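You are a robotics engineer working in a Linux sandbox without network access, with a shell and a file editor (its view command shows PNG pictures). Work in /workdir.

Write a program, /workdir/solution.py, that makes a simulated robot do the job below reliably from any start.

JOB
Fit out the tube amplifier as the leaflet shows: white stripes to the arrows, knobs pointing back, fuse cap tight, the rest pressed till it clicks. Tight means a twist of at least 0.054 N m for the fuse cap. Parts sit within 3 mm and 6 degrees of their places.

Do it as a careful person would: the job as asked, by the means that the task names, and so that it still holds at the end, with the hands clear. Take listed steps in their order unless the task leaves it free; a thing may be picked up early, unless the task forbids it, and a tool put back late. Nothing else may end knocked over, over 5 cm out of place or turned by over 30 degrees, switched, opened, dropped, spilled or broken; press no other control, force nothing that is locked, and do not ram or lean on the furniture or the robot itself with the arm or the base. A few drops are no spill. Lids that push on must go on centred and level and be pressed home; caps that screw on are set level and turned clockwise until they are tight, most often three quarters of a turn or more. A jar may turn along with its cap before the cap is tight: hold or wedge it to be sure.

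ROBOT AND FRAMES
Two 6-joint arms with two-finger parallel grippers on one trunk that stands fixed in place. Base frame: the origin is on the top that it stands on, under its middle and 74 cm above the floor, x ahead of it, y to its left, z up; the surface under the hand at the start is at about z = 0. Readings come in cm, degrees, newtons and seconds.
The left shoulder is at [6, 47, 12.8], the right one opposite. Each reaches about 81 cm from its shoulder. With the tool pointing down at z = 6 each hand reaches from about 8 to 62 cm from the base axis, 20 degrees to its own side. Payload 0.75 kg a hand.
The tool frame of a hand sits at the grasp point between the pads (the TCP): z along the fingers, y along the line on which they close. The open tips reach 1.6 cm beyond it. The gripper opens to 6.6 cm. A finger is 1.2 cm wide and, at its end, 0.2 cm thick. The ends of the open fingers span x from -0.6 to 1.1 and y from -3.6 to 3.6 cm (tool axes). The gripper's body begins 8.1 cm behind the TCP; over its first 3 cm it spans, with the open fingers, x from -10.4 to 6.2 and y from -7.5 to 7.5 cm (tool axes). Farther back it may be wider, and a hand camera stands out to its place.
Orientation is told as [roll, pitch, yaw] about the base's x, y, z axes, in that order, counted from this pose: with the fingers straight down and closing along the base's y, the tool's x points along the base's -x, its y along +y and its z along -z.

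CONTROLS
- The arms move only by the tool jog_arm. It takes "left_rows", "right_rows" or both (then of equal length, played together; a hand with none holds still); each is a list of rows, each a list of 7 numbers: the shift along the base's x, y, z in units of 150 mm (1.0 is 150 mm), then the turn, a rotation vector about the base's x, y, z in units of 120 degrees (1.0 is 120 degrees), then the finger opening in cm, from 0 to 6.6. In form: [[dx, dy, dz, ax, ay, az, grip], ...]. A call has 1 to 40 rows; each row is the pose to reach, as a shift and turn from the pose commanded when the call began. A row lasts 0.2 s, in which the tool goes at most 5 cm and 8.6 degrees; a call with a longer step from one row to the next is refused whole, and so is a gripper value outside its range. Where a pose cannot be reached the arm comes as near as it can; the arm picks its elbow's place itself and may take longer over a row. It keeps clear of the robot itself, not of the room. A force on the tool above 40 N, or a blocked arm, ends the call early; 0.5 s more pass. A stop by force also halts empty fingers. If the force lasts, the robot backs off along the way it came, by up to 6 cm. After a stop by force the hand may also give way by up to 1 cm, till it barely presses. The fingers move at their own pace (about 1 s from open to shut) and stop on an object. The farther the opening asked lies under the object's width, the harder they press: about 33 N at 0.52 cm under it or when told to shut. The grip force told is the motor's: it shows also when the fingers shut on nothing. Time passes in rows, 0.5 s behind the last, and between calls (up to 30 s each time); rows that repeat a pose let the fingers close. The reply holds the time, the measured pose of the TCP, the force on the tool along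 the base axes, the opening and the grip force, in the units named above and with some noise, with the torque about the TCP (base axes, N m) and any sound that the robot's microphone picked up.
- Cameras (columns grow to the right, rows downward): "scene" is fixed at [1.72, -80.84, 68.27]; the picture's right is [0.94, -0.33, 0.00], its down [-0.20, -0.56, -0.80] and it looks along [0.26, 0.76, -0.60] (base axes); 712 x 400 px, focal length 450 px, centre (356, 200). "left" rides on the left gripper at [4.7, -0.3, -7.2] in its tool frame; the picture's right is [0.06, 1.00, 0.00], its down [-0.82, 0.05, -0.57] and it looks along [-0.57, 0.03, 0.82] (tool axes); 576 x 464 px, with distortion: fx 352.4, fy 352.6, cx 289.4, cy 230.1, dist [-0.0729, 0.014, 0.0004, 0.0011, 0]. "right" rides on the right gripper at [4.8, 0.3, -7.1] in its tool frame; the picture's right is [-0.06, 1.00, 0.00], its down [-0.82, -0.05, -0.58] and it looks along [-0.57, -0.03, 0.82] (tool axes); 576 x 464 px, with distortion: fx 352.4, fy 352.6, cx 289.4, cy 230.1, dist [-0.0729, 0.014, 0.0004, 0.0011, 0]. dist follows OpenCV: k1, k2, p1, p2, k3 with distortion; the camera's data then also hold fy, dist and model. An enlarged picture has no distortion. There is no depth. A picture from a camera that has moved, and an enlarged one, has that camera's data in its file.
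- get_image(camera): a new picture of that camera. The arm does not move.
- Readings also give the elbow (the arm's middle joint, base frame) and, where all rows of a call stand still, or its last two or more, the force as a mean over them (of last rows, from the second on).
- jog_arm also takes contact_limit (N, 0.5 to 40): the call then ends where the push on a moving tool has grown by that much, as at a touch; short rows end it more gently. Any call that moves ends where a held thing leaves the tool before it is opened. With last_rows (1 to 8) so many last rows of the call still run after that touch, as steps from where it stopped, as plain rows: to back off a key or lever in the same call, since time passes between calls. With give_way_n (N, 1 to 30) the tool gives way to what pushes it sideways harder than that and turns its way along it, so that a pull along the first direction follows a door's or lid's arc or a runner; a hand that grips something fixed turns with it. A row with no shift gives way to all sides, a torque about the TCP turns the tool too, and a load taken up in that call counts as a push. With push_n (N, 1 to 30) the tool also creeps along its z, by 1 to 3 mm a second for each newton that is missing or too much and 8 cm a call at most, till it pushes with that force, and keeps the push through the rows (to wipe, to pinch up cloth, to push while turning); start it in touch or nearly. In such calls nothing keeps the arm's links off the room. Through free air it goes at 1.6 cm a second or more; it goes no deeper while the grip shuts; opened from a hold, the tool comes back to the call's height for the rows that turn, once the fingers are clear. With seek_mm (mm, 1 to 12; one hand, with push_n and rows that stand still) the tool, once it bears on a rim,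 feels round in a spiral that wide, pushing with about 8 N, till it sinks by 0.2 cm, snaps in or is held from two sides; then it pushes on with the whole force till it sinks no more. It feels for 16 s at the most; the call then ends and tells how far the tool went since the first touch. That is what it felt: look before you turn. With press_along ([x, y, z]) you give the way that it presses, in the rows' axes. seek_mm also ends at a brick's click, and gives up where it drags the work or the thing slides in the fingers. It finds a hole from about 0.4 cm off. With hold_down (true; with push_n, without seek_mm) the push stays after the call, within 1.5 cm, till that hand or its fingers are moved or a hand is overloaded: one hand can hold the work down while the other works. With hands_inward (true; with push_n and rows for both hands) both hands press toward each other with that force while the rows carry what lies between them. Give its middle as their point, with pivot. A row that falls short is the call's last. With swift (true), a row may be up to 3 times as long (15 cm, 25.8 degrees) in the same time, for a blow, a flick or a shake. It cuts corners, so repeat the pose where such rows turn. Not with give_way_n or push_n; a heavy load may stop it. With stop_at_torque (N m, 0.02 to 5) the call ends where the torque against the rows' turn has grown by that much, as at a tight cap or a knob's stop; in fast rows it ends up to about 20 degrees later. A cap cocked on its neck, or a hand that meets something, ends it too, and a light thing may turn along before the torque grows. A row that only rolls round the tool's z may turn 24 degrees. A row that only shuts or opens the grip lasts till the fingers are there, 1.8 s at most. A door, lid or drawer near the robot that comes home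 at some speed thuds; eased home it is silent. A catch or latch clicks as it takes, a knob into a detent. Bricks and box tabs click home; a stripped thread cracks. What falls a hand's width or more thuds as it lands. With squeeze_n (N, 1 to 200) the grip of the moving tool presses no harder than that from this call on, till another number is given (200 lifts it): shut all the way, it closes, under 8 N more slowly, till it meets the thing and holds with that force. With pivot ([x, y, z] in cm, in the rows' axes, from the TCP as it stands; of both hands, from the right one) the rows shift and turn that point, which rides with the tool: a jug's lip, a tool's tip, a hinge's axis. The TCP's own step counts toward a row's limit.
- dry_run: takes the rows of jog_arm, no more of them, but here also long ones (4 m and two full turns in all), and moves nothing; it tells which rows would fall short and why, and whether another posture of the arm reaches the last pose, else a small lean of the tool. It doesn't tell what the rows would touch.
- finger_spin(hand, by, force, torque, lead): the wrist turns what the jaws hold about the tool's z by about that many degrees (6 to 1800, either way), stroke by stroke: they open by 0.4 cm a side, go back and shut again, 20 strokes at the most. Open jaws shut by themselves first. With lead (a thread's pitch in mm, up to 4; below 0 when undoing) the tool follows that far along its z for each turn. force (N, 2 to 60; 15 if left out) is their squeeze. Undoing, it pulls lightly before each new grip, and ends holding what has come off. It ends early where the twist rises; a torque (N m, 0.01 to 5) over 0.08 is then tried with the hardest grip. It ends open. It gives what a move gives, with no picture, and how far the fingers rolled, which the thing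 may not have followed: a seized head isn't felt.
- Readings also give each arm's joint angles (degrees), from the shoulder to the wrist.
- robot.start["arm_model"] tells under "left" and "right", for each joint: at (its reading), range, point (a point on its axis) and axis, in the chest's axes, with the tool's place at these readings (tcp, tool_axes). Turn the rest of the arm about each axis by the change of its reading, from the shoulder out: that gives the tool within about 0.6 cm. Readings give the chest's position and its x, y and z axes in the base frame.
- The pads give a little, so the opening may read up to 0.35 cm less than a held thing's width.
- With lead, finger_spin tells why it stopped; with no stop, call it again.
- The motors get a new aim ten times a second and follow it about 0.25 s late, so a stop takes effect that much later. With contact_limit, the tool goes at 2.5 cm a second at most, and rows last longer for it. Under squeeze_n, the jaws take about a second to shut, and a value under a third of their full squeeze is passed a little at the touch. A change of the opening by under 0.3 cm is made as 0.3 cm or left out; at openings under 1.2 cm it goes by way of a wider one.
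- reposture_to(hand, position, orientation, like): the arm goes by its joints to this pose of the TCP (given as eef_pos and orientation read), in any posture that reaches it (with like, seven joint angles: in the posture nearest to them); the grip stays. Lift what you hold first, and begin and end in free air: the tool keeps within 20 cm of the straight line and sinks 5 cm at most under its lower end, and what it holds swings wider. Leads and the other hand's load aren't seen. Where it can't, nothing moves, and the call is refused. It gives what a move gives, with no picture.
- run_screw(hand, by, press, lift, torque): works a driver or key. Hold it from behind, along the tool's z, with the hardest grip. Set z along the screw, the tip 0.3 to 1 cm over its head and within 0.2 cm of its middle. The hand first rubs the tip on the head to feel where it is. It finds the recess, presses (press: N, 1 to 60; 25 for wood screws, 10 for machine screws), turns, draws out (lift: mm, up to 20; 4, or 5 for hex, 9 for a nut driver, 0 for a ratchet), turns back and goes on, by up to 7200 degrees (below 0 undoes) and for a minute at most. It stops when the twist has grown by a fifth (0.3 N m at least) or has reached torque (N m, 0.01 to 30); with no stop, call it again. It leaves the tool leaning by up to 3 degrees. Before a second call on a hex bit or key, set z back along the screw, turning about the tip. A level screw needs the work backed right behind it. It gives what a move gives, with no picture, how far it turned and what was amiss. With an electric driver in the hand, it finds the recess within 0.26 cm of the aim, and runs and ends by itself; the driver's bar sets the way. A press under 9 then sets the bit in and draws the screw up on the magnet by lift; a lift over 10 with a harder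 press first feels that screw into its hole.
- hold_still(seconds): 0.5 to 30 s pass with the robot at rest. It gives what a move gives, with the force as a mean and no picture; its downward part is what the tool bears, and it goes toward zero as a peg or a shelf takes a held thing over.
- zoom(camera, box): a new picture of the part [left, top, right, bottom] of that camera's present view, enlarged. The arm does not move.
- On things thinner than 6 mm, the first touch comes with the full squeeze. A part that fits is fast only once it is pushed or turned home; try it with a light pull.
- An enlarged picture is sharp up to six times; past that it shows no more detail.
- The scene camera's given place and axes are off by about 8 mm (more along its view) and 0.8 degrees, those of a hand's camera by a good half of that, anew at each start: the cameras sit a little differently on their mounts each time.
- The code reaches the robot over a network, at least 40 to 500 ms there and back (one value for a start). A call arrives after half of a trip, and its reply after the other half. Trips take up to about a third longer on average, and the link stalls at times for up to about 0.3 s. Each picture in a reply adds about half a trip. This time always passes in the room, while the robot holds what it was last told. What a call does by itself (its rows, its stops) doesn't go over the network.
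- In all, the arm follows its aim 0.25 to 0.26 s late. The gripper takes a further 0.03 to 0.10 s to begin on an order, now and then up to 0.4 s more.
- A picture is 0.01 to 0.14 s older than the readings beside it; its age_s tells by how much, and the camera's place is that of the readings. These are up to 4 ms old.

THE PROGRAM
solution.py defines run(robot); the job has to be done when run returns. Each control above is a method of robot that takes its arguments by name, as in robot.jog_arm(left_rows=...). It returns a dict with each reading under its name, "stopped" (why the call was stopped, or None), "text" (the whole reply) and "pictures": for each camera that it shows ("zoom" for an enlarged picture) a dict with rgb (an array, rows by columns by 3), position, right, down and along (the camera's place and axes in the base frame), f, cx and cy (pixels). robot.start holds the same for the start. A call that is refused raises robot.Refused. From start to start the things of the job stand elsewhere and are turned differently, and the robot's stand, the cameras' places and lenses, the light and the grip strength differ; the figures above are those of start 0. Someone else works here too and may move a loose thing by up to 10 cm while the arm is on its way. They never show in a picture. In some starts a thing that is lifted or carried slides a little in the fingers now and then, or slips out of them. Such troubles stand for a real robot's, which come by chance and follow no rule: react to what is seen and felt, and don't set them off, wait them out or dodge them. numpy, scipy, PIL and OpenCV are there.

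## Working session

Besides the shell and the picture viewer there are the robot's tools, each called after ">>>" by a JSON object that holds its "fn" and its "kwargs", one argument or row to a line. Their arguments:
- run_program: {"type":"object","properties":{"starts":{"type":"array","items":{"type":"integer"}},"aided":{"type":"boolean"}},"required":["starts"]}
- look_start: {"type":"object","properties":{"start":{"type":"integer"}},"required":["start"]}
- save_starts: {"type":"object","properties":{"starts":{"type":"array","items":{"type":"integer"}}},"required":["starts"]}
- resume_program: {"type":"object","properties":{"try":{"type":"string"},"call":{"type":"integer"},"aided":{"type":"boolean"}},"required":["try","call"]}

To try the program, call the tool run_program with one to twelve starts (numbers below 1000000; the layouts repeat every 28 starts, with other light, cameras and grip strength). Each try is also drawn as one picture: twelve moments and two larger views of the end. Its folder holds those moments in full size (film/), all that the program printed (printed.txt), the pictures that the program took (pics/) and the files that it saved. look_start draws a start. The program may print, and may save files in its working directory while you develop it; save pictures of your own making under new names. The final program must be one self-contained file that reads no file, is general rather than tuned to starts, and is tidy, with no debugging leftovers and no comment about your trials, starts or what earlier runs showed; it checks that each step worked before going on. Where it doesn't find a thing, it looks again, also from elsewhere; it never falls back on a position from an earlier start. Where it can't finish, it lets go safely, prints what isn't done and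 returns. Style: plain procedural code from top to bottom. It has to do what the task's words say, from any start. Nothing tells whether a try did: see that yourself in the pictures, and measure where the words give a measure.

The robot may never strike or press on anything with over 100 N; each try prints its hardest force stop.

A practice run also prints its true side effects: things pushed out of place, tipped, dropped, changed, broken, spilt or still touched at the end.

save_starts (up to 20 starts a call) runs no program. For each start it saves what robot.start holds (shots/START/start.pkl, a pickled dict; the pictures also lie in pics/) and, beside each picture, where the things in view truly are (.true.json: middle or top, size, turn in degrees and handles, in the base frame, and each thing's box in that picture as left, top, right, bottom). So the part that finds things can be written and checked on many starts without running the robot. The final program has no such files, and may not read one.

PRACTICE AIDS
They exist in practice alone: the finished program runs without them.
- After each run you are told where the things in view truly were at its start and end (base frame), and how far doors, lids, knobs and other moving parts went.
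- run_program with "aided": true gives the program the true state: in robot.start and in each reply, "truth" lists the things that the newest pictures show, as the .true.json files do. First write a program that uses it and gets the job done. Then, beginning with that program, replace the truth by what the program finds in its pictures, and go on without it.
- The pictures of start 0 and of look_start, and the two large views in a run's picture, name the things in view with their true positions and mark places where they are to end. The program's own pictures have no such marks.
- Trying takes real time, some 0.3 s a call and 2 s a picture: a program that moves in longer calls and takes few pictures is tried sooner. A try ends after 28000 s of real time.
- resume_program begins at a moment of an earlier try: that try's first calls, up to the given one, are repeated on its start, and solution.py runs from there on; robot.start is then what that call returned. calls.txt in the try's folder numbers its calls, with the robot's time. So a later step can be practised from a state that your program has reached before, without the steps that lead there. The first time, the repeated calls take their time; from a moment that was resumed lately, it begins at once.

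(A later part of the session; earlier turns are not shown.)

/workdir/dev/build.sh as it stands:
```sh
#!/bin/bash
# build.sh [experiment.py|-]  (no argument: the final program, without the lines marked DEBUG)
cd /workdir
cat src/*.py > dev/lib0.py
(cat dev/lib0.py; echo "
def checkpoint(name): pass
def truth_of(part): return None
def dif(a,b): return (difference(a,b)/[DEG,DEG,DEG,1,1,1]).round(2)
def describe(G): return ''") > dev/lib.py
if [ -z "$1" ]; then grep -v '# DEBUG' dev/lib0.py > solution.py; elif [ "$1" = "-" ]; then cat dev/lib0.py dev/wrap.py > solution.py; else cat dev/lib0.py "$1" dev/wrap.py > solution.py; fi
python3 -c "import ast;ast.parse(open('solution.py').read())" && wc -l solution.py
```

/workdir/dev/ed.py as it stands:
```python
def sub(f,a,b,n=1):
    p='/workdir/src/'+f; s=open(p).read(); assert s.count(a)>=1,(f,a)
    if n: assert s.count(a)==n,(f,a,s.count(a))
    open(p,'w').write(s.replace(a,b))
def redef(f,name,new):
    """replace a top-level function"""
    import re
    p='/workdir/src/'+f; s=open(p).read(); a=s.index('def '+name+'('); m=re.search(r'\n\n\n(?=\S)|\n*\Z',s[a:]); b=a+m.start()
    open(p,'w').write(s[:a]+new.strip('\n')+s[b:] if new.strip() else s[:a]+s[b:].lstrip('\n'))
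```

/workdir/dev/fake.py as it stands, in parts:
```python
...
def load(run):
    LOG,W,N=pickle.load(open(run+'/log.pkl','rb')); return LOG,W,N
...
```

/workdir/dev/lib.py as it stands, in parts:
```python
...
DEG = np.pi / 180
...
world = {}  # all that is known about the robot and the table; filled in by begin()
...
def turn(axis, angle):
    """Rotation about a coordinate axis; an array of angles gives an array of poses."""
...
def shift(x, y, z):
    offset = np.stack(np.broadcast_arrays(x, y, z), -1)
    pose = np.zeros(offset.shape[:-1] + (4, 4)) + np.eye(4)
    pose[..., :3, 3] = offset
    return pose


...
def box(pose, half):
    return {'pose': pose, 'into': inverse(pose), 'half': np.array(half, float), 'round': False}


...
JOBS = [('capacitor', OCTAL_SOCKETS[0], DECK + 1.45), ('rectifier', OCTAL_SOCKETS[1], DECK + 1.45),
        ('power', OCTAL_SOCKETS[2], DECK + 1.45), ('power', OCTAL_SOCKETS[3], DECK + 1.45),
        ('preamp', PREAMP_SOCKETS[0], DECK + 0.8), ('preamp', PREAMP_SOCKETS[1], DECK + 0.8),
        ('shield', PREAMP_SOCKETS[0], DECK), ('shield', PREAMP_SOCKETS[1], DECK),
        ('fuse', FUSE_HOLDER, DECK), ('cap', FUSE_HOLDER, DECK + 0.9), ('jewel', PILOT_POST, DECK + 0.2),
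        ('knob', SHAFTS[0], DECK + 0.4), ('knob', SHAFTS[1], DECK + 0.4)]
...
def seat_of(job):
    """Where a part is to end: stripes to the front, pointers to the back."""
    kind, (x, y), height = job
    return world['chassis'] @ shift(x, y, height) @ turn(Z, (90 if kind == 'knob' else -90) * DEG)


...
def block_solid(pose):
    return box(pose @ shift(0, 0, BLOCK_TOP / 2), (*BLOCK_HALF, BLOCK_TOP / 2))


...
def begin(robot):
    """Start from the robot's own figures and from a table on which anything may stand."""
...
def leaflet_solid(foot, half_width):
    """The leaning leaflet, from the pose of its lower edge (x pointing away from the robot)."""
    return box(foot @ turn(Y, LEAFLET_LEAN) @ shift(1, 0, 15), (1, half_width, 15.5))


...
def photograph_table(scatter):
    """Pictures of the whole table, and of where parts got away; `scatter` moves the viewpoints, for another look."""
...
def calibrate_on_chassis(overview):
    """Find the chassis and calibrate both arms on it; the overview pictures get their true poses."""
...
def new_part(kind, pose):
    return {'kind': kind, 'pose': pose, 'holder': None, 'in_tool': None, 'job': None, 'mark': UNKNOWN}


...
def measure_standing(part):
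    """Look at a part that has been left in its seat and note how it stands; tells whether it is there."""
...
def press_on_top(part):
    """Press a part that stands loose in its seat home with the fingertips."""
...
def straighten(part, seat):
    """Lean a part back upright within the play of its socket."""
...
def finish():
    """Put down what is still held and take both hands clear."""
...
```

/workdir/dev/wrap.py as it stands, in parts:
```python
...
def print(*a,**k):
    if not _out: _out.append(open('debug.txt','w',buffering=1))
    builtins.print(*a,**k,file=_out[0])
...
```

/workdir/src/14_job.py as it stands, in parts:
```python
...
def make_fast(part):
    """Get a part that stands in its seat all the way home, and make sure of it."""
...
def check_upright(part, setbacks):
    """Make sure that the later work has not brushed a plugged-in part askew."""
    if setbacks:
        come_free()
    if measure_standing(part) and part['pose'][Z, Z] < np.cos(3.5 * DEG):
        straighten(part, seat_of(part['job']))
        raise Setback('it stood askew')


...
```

View /workdir/view/a.png

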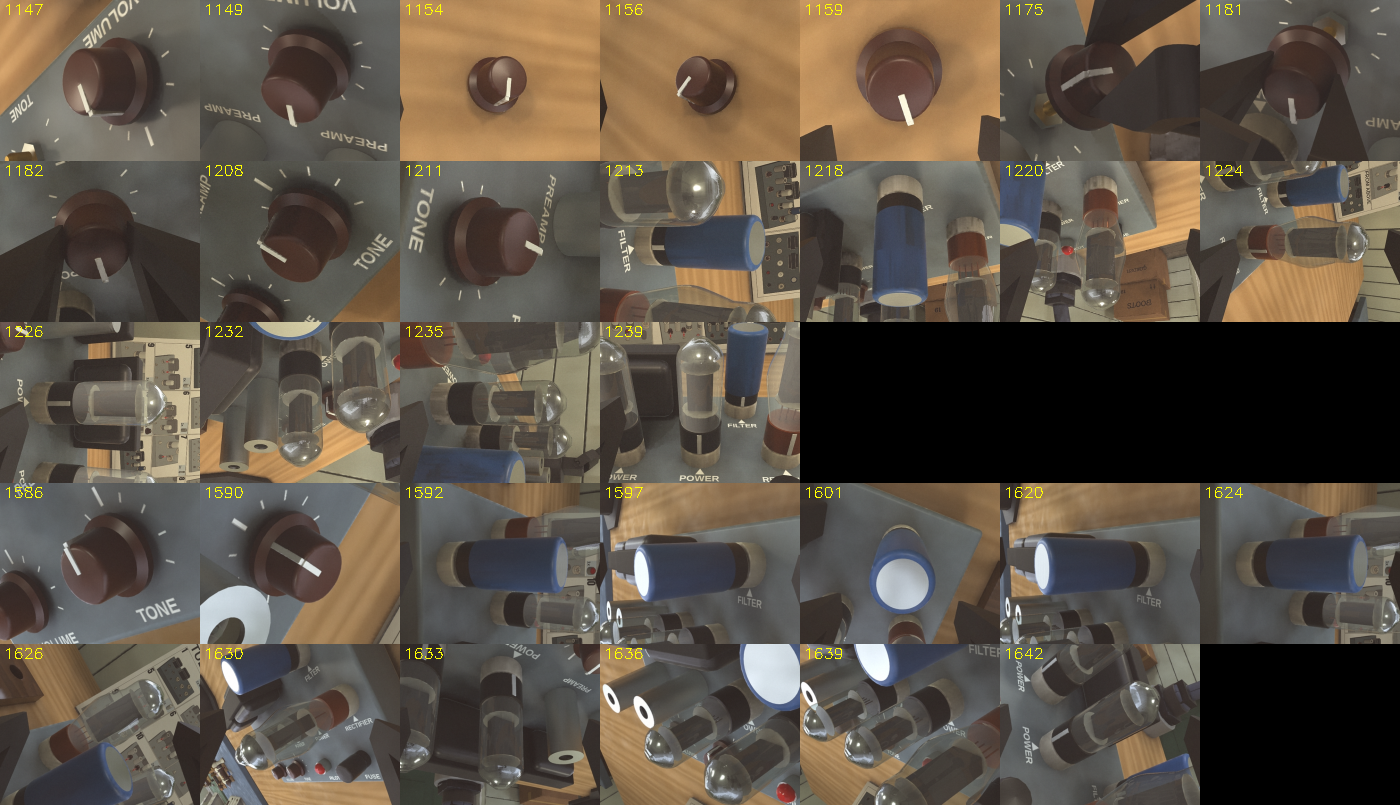

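```bash
cd /workdir; grep -l "askew" runs/*/debug.txt runs/*/printed.txt | tr '\n' ' '; echo; grep -B2 -A1 "heard: pop" runs/*/debug.txt | cut -c1-170 | head -40; awk '$4=="zoom"{printf "%s ",$1}' runs/056_start271/calls.txt | tr ' ' '\n' | tail -20 | tr '\n' ' '; sed -n 1,142p src/02_space.py
```

```text
runs/047_start3/debug.txt runs/056_start271/printed.txt 
runs/042_start101/debug.txt-  [929 jog_arm] None heard: snap
runs/042_start101/debug.txt-   0.20:1 0.10:9 0.09:9 0.08:12 0.09:12 0.08:15 0.05:23 0.06:22 -0.01:28 -0.19:26 -0.47:30 CLICK
runs/042_start101/debug.txt:  [930 jog_arm] None heard: pop
runs/042_start101/debug.txt-  held 0.83 None [-0.43 -0.93  0.    0.02 -0.   -0.13] [ 0.12  0.05 -0.03] t1 y-126
--
runs/047_start0/debug.txt-  stands 0.86 [ 0.59 -1.13 10.54  0.01  0.06  0.08] [ 0.11  0.06 -0.08] t0 y-79
runs/047_start0/debug.txt-  relook 0.84 [-0.04 -0.06  0.  ]
runs/047_start0/debug.txt:  [251 jog_arm] None heard: pop
runs/047_start0/debug.txt-  pulled [-0.03 -0.13  4.1 ] [ 1.1 -1.  -2.2] False
--
runs/047_start1/debug.txt-  stands 0.85 [ 1.14  1.76 10.62  0.01 -0.    0.03] [ 0.05  0.12 -0.03] t0 y-79
runs/047_start1/debug.txt-  relook 0.87 [ 0.03  0.03 -0.01]
runs/047_start1/debug.txt:  [255 jog_arm] None heard: pop
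runs/047_start1/debug.txt-  pulled [0.09 0.14 3.89] [ 0.6 -0.7 -1.3] False
--
runs/047_start2/debug.txt-  stands 0.85 [ 0.8  -1.58 10.12 -0.02  0.03  0.05] [ 0.12  0.1  -0.05] t0 y-78
runs/047_start2/debug.txt-  relook 0.86 [ 0.02 -0.07 -0.  ]
runs/047_start2/debug.txt:  [238 jog_arm] None heard: pop
runs/047_start2/debug.txt-  pulled [0.03 0.06 3.9 ] [ 0.4  0.6 -1.4] False
--
runs/047_start3/debug.txt-  stands 0.86 [ 0.09 -1.08 10.69 -0.06 -0.    0.08] [ 0.2  -0.06 -0.08] t0 y-168
runs/047_start3/debug.txt-  relook 0.85 [-0.01  0.06  0.02]
runs/047_start3/debug.txt:  [273 jog_arm] None heard: pop
runs/047_start3/debug.txt-  pulled [-0.    0.08  3.94] [-0.1 -1.2 -0.5] False
--
runs/047_start4/debug.txt-  stands 0.84 [-0.9  -0.31 11.24  0.03  0.03  0.01] [ 0.07  0.06 -0.01] t0 y-79
runs/047_start4/debug.txt-  relook 0.87 [0.04 0.02 0.01]
runs/047_start4/debug.txt:  [375 jog_arm] None heard: pop
runs/047_start4/debug.txt-  pulled [0.09 0.14 3.96] [-0.4 -0.7 -1.6] False
--
runs/047_start7/debug.txt-  stands 0.87 [ 0.56 -0.88  9.53 -0.04  0.03  0.07] [ 0.16  0.08 -0.07] t0 y-79
runs/047_start7/debug.txt-  relook 0.87 [0.05 0.02 0.01]
runs/047_start7/debug.txt:  [255 jog_arm] None heard: pop
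runs/047_start7/debug.txt-  pulled [ 0.05 -0.03  4.08] [ 0.4  1.7 -0.4] False
1450 1467 1469 1472 1487 1489 1490 1514 1518 1520 1525 1529 1548 1552 1554 1558 1561 1564 1566 1569 # ---------------------------------------------------------------- room to move

OPEN = 6.6
FINGER_TIP = 1.6
RAIL_BALLS = [(side * (1.4 - 0.11 * abs(y)) - 0.15, y, -8.7, 1.5) for side in (-1, 1) for y in np.linspace(-6.3, 6.3, 7)]
BODY_BALLS = np.array(RAIL_BALLS + [(x, y, -8.05, 0.8) for x in (-1.25, 0.95) for y in (-6.85, 6.85)] + [
    (5, 0, -8.4, 1.3), (3, 0, -9.2, 1.3), (-8.8, -0.8, -11.3, 2.9), (-8.8, 0.8, -11.3, 2.9), (-5, 0, -12.5, 2),
    (0, 0, -12.5, 3.3), (0, 0, -16.5, 3)], float)
UPPER_BALLS = np.array([(0, 0, z, 4) for z in (5, 11, 17, 23, 29)], float)
FORE_BALLS = np.c_[np.zeros((7, 2)), (30, 26, 22, 17, 12, 6, 0), (4.2, 4, 3.7, 3.7, 4, 5, 5.5)]
ARM_BALL_COUNT = len(FORE_BALLS) + len(UPPER_BALLS)
TABLE_LEFT = 59  # a wall may stand right behind this edge
AMPLE = 4.0  # wider gaps than this are not told apart


def finger_balls(opening, dense=False):
    """Both fingers as balls (x, y, z, radius) in the tool frame."""
    height = np.array([0.15, 0.55, 1.1, 1.8, 2.7, 3.9, 5.3, 6.8, 8.4])
    radius = np.array([0.15, 0.22, 0.32, 0.45, 0.6, 0.78, 0.95, 0.95, 0.9])
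    if dense:
        height, radius = (np.interp(np.arange(0, 8.1, 0.25), np.arange(9), values) for values in (height, radius))
    across = np.minimum(0.65 + 0.3 * height, 2.75) - radius
    rails = np.linspace(-1, 1, 5 if dense else 3)
    return np.vstack([np.c_[0.1 + rail * across, side * (opening / 2 + 0.08 * height + radius), FINGER_TIP - height, radius]
                      [:4 if rail == 0 and not dense else None] for side in (-1, 1) for rail in rails])


def gripper_balls(opening):
    return np.vstack([finger_balls(opening), BODY_BALLS])


def carry(pose, balls):
    """Balls carried by one pose or by each of an array of poses."""
    centres = apply(pose, balls[:, :3])
    return np.concatenate([centres, np.broadcast_to(balls[:, 3:], centres.shape[:-1] + (1,))], -1)


def arm_balls(hand, q=None, opening=None, load=None):
    """An arm as balls in the base frame: its load, its gripper, its forearm and its upper arm."""
    upper, fore, tool = true_links(hand, world[hand]['q'] if q is None else q)
    front = gripper_balls(world[hand]['width'] if opening is None else opening)
    front = front if load is None else np.vstack([load, front])
    return np.concatenate([carry(tool, front), carry(fore, FORE_BALLS), carry(upper, UPPER_BALLS)], -2)


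def box(pose, half):
    return {'pose': pose, 'into': inverse(pose), 'half': np.array(half, float), 'round': False}


def cylinder(pose, radius, low, high):
    return dict(box(pose @ shift(0, 0, (low + high) / 2), (radius, radius, (high - low) / 2)), round=True)


def distance_to(solid, points):
    """Signed distance of points from a box or cylinder."""
    local = np.abs(points @ solid['into'][:3, :3].T + solid['into'][:3, 3])
    if solid['round']:
        local[..., X] = np.hypot(local[..., X], local[..., Y])
        local[..., Y] = -1e3
    local -= solid['half']
    x, y, z = local[..., X], local[..., Y], local[..., Z]
    outside = np.sqrt(np.maximum(x, 0) ** 2 + np.maximum(y, 0) ** 2 + np.maximum(z, 0) ** 2)
    return outside + np.minimum(np.maximum(np.maximum(x, y), z), 0)


def gap_to_solids(balls, solids):
    """Least distance of each set of balls from the solids."""
    gap = np.full(balls.shape[:-1], AMPLE)
    centres, radius = balls[..., :3].reshape(-1, 3), balls[..., 3].ravel()
    lowest = centres[:, Z] - radius - AMPLE
    for solid in solids:
        extent = np.abs(solid['pose'][:3, :3]) @ solid['half']
        near = np.flatnonzero(lowest < solid['pose'][Z, 3] + extent[Z])
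        for axis in (X, Y):
            near = near[np.abs(centres[near, axis] - solid['pose'][axis, 3]) < extent[axis] + radius[near] + AMPLE]
        gap.flat[near] = np.minimum(gap.flat[near], distance_to(solid, centres[near]) - radius[near])
    return gap.min(-1)


def gap_at(points, solids):
    return gap_to_solids(np.concatenate([points, 0 * points[..., :1]], -1)[..., None, :], solids)


def gap_between(a, b):
    """Least distance between sets of balls; leading dimensions broadcast."""
    a, b = a.astype(np.float32), b.astype(np.float32)
    square = (np.square(a[..., :3]).sum(-1)[..., None] + np.square(b[..., :3]).sum(-1)[..., None, :]
              - 2 * a[..., :3] @ np.swapaxes(b[..., :3], -1, -2))
    return (np.sqrt(np.maximum(square, 0)) - a[..., 3, None] - b[..., None, :, 3]).min((-1, -2))


def gap_between_arms(a, b):
    """Least distance between two arms, less the extra berth that the robot gives its forearms."""
    a, b = a.copy(), b.copy()
    a[..., -ARM_BALL_COUNT:, 3] += world['berth']
    b[..., -ARM_BALL_COUNT:, 3] += world['berth']
    return gap_between(a, b)


def robot_stand():
    """The arms' pedestals and the post between them."""
    solids = [cylinder(np.eye(4), 5.2, 0, 5.5), cylinder(np.eye(4), 4.2, 0, 13), cylinder(shift(-12, 0, 0), 9, 54, 76),
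              cylinder(shift(0.5, 0, 11) @ turn(Y, -21 * DEG), 3.5, 0, 55)]
    for x, y, _ in SHOULDER.values():
        solids += [cylinder(shift(x, y, 0), 11, 0, 1), cylinder(shift(x, y, 0), 6.5, 0, 17),
                   box(shift(x - 12, y, 2.5), (9, 6, 2.5))]
    return solids


def surroundings(without=()):
    """Everything on the table as boxes and cylinders, leaving out the given parts."""
    solids = robot_stand() + world['fixtures'] + (chassis_solids(world['chassis']) if world['calibrated'] else [])
    for part in world['parts']:
        if part['holder'] is None and not any(part is other for other in without):
            solids += part_solids(part['kind'], part['pose'])
    return solids


def load_of(hand):
    """The held part as balls in the tool frame, if there is one."""
    for part in world['parts']:
        if part['holder'] == hand:
            return carry(part['in_tool'], part_balls(part['kind']))
    return None


def clearance(hand, q, solids, opening=None, load=None, other=True):
    """Least distance of an arm from the solids, the table, itself and the other arm, for each row of q."""
    opening = world[hand]['width'] if opening is None else opening
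    gaps, barred = [], cylinder(shift(*SHOULDER[hand][:2], 0), 11.9, -5, 10.3)  # the robot keeps its hand out of this
    for some in np.array_split(q.reshape(-1, 6), q.size // 1200 + 1):
        balls = arm_balls(hand, some, opening, load)
        front, _, behind = np.split(balls, [-2 - ARM_BALL_COUNT, 2 - ARM_BALL_COUNT], axis=1)  # the wrist lies between
        walls = np.min([world['back'] - balls[..., X], TABLE_LEFT - balls[..., Y], balls[..., Z]], 0) - balls[..., 3]
        found = [walls.min(-1), gap_to_solids(balls[:, :-len(UPPER_BALLS)], solids), gap_between(front, behind) - 1,
                 gap_to_solids(carry(links(hand, some)[2], gripper_balls(opening)), [barred])]
        if other:
            found.append(gap_between_arms(balls, arm_balls(OTHER[hand], load=load_of(OTHER[hand]))))
        gaps.append(np.min(found, 0))
    return np.concatenate(gaps).reshape(q.shape[:-1])
```

```bash
cd /workdir/dev; cat > e27.py <<'EOF'
def experiment(robot):
    begin(robot); print('START',[t for t in robot.start.get('truth') or [] if 'filter' in t['name']],robot.start.get('heard'))
    world['fixtures']=[box(shift(32,0,9),(26,45,9)),leaflet_solid(shift(56,0,0),45)]; world['back']=75
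    calibrate_on_chassis(photograph_table(0))
    world['fixtures']=[leaflet_solid(shift(56,0,0),45),block_solid(shift(34.4,38.1,0))]
    world['parts']=[dict(new_part(j[0],seat_of(j)),job=j) for j in JOBS]; part=world['parts'][0]
    measure_standing(part); press_on_top(part); print('CLICKED',world['clicked']); measure_standing(part); finish()
EOF
cd ..; dev/build.sh dev/e27.py
```

```text
2696 solution.py
```

>>> {"fn": "resume_program", "kwargs": {
  "try": "056_start271",
  "call": 1572,
  "aided": true
}}

```text
start 271: the program ran to its end; ended at 3716 s after 0 calls; force stops 0; side effects: none; picture: runs/057_start271/film.png
truly, at the start (base frame, cm): amplifier chassis middle [32.7, 10.0, 5.9], turned 89.0 degrees; glass fuse middle [26.9, 38.0, 2.0], turned -89.0 degrees; filter capacitor middle [46.7, 13.8, 1.8], turned -176.0 degrees; brown-based rectifier tube middle [12.3, 25.1, 2.1], turned -158.0 degrees; black-based power tube middle [49.8, 7.1, 1.6], turned 106.0 degrees; black-based power tube middle [23.7, 52.3, 1.6], turned 65.0 degrees; small preamp tube middle [49.6, 28.6, 1.0], turned -148.0 degrees; small preamp tube middle [46.2, 23.6, 1.0], turned -144.0 degrees; tube shield middle [15.2, 9.3, 1.4], turned -45.0 degrees; tube shield middle [40.9, -22.7, 1.4], turned -88.0 degrees; fuse cap middle [26.8, -12.0, 1.4], turned -177.0 degrees; pilot lamp jewel middle [49.6, -14.3, 0.9], turned 93.0 degrees; pointer knob middle [51.4, -5.0, 1.0], turned 130.0 degrees; pointer knob middle [30.4, -17.3, 1.0], turned 65.0 degrees; drilled tube block middle [34.4, 38.1, 1.0], turned -89.0 degrees; amplifier leaflet middle [65.7, 8.5, 13.3], turned -88.0 degrees
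truly, at the end (base frame, cm): amplifier chassis middle [32.7, 10.0, 5.9], turned 89.0 degrees; glass fuse middle [39.7, 21.1, 6.8], turned 119.0 degrees; filter capacitor middle [26.1, 20.1, 9.6], turned 87.0 degrees; brown-based rectifier tube middle [33.2, 22.8, 11.3], turned 89.0 degrees; black-based power tube middle [33.0, 16.0, 10.1], turned 89.0 degrees; black-based power tube middle [32.9, 9.6, 10.1], turned 87.0 degrees; small preamp tube middle [32.7, 3.2, 8.1], turned -167.0 degrees; small preamp tube middle [32.6, -2.8, 8.1], turned -90.0 degrees; tube shield middle [32.7, 3.2, 8.2], turned 13.0 degrees; tube shield middle [32.6, -2.8, 8.2], turned -61.0 degrees; fuse cap middle [39.7, 21.0, 7.4], turned 159.0 degrees; pilot lamp jewel middle [39.6, 13.8, 6.3], turned 107.0 degrees; pointer knob middle [39.2, 5.9, 6.6], turned 88.0 degrees; pointer knob middle [39.0, -1.6, 6.6], turned 89.0 degrees; drilled tube block middle [34.4, 38.1, 1.0], turned -89.0 degrees
py", line 2656, in run
    try: _main(Proxy(robot))
         ~~~~~^^^^^^^^^^^^^^
  File "solution.py", line 2598, in experiment
    begin(robot); print('START',[t for t in robot.start.get('truth') or [] if 'filter' in t['name']],robot.start.get('heard'))
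    ~~~~~^^^^^^^
  File "solution.py", line 1395, in begin
    told_shift=np.zeros(3), grip=OPEN, trail=[], lens=robot.start['pictures'][hand])
                                                      ~~~~~~~~~~~~~~~~~~~~~~~^^^^^^
KeyError: 'left'

Traceback (most recent call last): | KeyError: 'left' | calls 1 cpu 0 rss 93
```

```bash
cd /workdir; sed -i "s/^    begin(robot); print('START'/    robot.start=dict(robot.start,pictures={h:robot.get_image(camera=h)['pictures'][h] for h in HANDS})\n    begin(robot); print('START'/" dev/e27.py; dev/build.sh dev/e27.py
```

```text
2697 solution.py
```

>>> {"fn": "resume_program", "kwargs": {
  "try": "056_start271",
  "call": 1572,
  "aided": true
}}

```text
start 271: the program ran to its end; ended at 3786 s after 38 calls; force stops 0; side effects: none; picture: runs/058_start271/film.png
truly, at the start (base frame, cm): amplifier chassis middle [32.7, 10.0, 5.9], turned 89.0 degrees; glass fuse middle [26.9, 38.0, 2.0], turned -89.0 degrees; filter capacitor middle [46.7, 13.8, 1.8], turned -176.0 degrees; brown-based rectifier tube middle [12.3, 25.1, 2.1], turned -158.0 degrees; black-based power tube middle [49.8, 7.1, 1.6], turned 106.0 degrees; black-based power tube middle [23.7, 52.3, 1.6], turned 65.0 degrees; small preamp tube middle [49.6, 28.6, 1.0], turned -148.0 degrees; small preamp tube middle [46.2, 23.6, 1.0], turned -144.0 degrees; tube shield middle [15.2, 9.3, 1.4], turned -45.0 degrees; tube shield middle [40.9, -22.7, 1.4], turned -88.0 degrees; fuse cap middle [26.8, -12.0, 1.4], turned -177.0 degrees; pilot lamp jewel middle [49.6, -14.3, 0.9], turned 93.0 degrees; pointer knob middle [51.4, -5.0, 1.0], turned 130.0 degrees; pointer knob middle [30.4, -17.3, 1.0], turned 65.0 degrees; drilled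 tube block middle [34.4, 38.1, 1.0], turned -89.0 degrees; amplifier leaflet middle [65.7, 8.5, 13.3], turned -88.0 degrees
truly, at the end (base frame, cm): amplifier chassis middle [32.7, 10.0, 5.9], turned 89.0 degrees; filter capacitor middle [26.1, 20.1, 9.6], turned 87.0 degrees; brown-based rectifier tube middle [33.2, 22.8, 11.3], turned 89.0 degrees; black-based power tube middle [33.0, 16.0, 10.1], turned 89.0 degrees; black-based power tube middle [32.9, 9.6, 10.1], turned 87.0 degrees; tube shield middle [32.7, 3.2, 8.2], turned 13.0 degrees; tube shield middle [32.6, -2.8, 8.2], turned -61.0 degrees; fuse cap middle [39.7, 21.0, 7.4], turned 159.0 degrees; pilot lamp jewel middle [39.6, 13.8, 6.3], turned 107.0 degrees; pointer knob middle [39.2, 5.9, 6.6], turned 88.0 degrees; pointer knob middle [39.0, -1.6, 6.6], turned 89.0 degrees; drilled tube block middle [34.4, 38.1, 1.0], turned -89.0 degrees
Traceback (most recent call last):
  File "solution.py", line 2657, in run
    try: _main(Proxy(robot))
         ~~~~~^^^^^^^^^^^^^^
  File "solution.py", line 2601, in experiment
    calibrate_on_chassis(photograph_table(0))
    ~~~~~~~~~~~~~~~~~~~~^^^^^^^^^^^^^^^^^^^^^
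  File "solution.py", line 1517, in calibrate_on_chassis
    raise Setback('the chassis is not to be seen')
<run_path>.Setback: the chassis is not to be seen

START [{'name': 'filter capacitor', 'centre': [26.1, 20.1, 9.6], 'size | Traceback (most recent call last): | calls 39 cpu 4 rss 172
```

```bash
cd /workdir; cut -c1-250 runs/058_start271/debug.txt | tail -20
```

```text
START [{'name': 'filter capacitor', 'centre': [26.1, 20.1, 9.6], 'size': [3.5, 3.5, 8.3], 'yaw': 87.0, 'tilt': 1, 'foot_top_z': [5.4, 13.7]}] None
Traceback (most recent call last):
  File "solution.py", line 2657, in run
    try: _main(Proxy(robot))
         ~~~~~^^^^^^^^^^^^^^
  File "solution.py", line 2601, in experiment
    calibrate_on_chassis(photograph_table(0))
    ~~~~~~~~~~~~~~~~~~~~^^^^^^^^^^^^^^^^^^^^^
  File "solution.py", line 1517, in calibrate_on_chassis
    raise Setback('the chassis is not to be seen')
<run_path>.Setback: the chassis is not to be seen

calls 39 cpu 4
```

```bash
cd /workdir; python3 - <<'EOF'
import pickle,glob
for f in sorted(glob.glob('runs/05[035]_*/log.pkl')):
    L=pickle.load(open(f,'rb'))[0]; S=[]
    for e in L:
        if isinstance(e[2],dict):
            for t in e[2].get('truth') or []:
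                if t['name'].startswith('filter') and 9<t['centre'][2]<9.9:
                    s=(t['centre'][2],t['tilt'],*t['foot_top_z'])
                    if not S or S[-1]!=s: S.append(s)
    print(f[5:17],S[-5:])
EOF
python3 - <<'EOF'
p='/workdir/dev/e27.py'; s=open(p).read()
s=s.replace("    calibrate_on_chassis(photograph_table(0))\n","""    guess=shift(32.7,10,0)@turn(Z,89*DEG)@shift(.1,-.3,0); globals()['find_chassis']=lambda p:guess
    try: calibrate_on_chassis([])
    except Exception as x: print('calib',x); world['calibrated']=True
""")
open(p,'w').write(s)
EOF
dev/build.sh dev/e27.py
```

```text
050_start225 [(9.8, 2, 5.6, 14.1), (9.5, 2, 5.3, 13.7)]
050_start229 [(9.8, 1, 5.7, 14.0), (9.6, 1, 5.4, 13.8), (9.5, 0, 5.3, 13.6)]
050_start231 [(9.5, 1, 5.3, 13.7), (9.5, 1, 5.3, 13.6), (9.5, 0, 5.3, 13.6)]
050_start238 [(9.8, 0, 5.7, 14.0), (9.5, 0, 5.3, 13.6)]
050_start239 [(9.6, 1, 5.4, 13.8), (9.5, 2, 5.3, 13.7), (9.5, 1, 5.3, 13.7), (9.5, 0, 5.3, 13.7), (9.5, 0, 5.3, 13.6)]
050_start241 [(9.7, 1, 5.5, 13.8), (9.7, 2, 5.5, 13.9), (9.5, 3, 5.3, 13.8), (9.5, 3, 5.3, 13.7), (9.5, 2, 5.3, 13.7)]
050_start242 [(9.5, 1, 5.3, 13.6), (9.5, 0, 5.3, 13.6)]
050_start245 [(9.5, 0, 5.3, 13.6)]
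050_start251 [(9.8, 0, 5.7, 14.0), (9.5, 1, 5.4, 13.7), (9.5, 1, 5.3, 13.7), (9.5, 0, 5.3, 13.7), (9.5, 1, 5.3, 13.7)]
053_start260 [(9.8, 0, 5.7, 14.0), (9.5, 0, 5.3, 13.6)]
053_start268 [(9.8, 0, 5.7, 14.0), (9.5, 0, 5.3, 13.6)]
055_start12/ [(9.5, 1, 5.3, 13.7), (9.5, 1, 5.3, 13.6), (9.5, 0, 5.3, 13.6), (9.5, 1, 5.3, 13.6), (9.5, 0, 5.3, 13.6)]
055_start260 [(9.5, 2, 5.3, 13.7)]
055_start268 [(9.5, 3, 5.3, 13.8)]
055_start3/l [(9.5, 1, 5.3, 13.7), (9.5, 1, 5.3, 13.6), (9.5, 0, 5.3, 13.6)]
2699 solution.py
```

>>> {"fn": "resume_program", "kwargs": {
  "try": "056_start271",
  "call": 1572,
  "aided": true
}}

```text
start 271: the program ran to its end; ended at 3904 s after 75 calls; force stops 1, the hardest at 41 N; side effects: none; picture: runs/059_start271/film.png
truly, at the start (base frame, cm): amplifier chassis middle [32.7, 10.0, 5.9], turned 89.0 degrees; glass fuse middle [26.9, 38.0, 2.0], turned -89.0 degrees; filter capacitor middle [46.7, 13.8, 1.8], turned -176.0 degrees; brown-based rectifier tube middle [12.3, 25.1, 2.1], turned -158.0 degrees; black-based power tube middle [49.8, 7.1, 1.6], turned 106.0 degrees; black-based power tube middle [23.7, 52.3, 1.6], turned 65.0 degrees; small preamp tube middle [49.6, 28.6, 1.0], turned -148.0 degrees; small preamp tube middle [46.2, 23.6, 1.0], turned -144.0 degrees; tube shield middle [15.2, 9.3, 1.4], turned -45.0 degrees; tube shield middle [40.9, -22.7, 1.4], turned -88.0 degrees; fuse cap middle [26.8, -12.0, 1.4], turned -177.0 degrees; pilot lamp jewel middle [49.6, -14.3, 0.9], turned 93.0 degrees; pointer knob middle [51.4, -5.0, 1.0], turned 130.0 degrees; pointer knob middle [30.4, -17.3, 1.0], turned 65.0 degrees; drilled tube block middle [34.4, 38.1, 1.0], turned -89.0 degrees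; amplifier leaflet middle [65.7, 8.5, 13.3], turned -88.0 degrees
truly, at the end (base frame, cm): amplifier chassis middle [32.7, 10.0, 5.9], turned 89.0 degrees; filter capacitor middle [26.1, 20.1, 9.5], turned 87.0 degrees; brown-based rectifier tube middle [33.2, 22.8, 11.3], turned 89.0 degrees; black-based power tube middle [33.0, 16.0, 10.1], turned 89.0 degrees; black-based power tube middle [32.9, 9.6, 10.1], turned 87.0 degrees; small preamp tube middle [32.7, 3.2, 8.1], turned -167.0 degrees; small preamp tube middle [32.6, -2.8, 8.1], turned -90.0 degrees; tube shield middle [32.7, 3.2, 8.2], turned 13.0 degrees; tube shield middle [32.6, -2.8, 8.2], turned -61.0 degrees; fuse cap middle [39.7, 21.0, 7.4], turned 159.0 degrees; pilot lamp jewel middle [39.6, 13.8, 6.3], turned 107.0 degrees; pointer knob middle [39.2, 5.9, 6.6], turned 88.0 degrees; pointer knob middle [39.0, -1.6, 6.6], turned 89.0 degrees; drilled tube block middle [34.4, 38.1, 1.0], turned -89.0 degrees
START [{'name': 'filter capacitor', 'centre': [26.1, 20.1, 9.6], 'size | CLICKED False | calls 76 cpu 6 rss 178
```

```bash
cd /workdir; cut -c1-250 runs/059_start271/debug.txt | tail -20
```

```text
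START [{'name': 'filter capacitor', 'centre': [26.1, 20.1, 9.6], 'size': [3.5, 3.5, 8.3], 'yaw': 87.0, 'tilt': 1, 'foot_top_z': [5.4, 13.7]}] None
calib need at least one array to concatenate
  stands 0.82 [ 0.27  0.9   0.   -0.02 -0.07  0.01] [-0.1  -0.03  0.09] t1 y87
  top left 0 0.1
  [63 jog_arm] stopped in row 3 (left hand): the force on the tool passed its limit at 41 N (the readings are from after the stop); the commanded pose is now the measured one 
   0.68:-1 0.18:2(0.16) 0.01:9 0.02:12 0.02:16 0.01:18 -0.05:22 -0.06:26 -0.07:27 -0.08:32 -0.08:36 
CLICKED False
  stands 0.82 [ 0.17  0.18  0.   -0.02 -0.09 -0.12] [-0.07 -0.01  0.12] t0 y87
calls 76 cpu 6
```

```bash
cd /workdir/dev; cat > /tmp/p5.py <<'EOF'
from ed import *
sub('14_job.py',"""        straighten(part, seat_of(part['job']))
        raise""","""        world['clicked'] = True
        straighten(part, seat_of(part['job']))
        make_fast(part)
        raise""")
EOF
PYTHONPATH=. python3 /tmp/p5.py; cd ..; dev/build.sh -
```

```text
2691 solution.py
```

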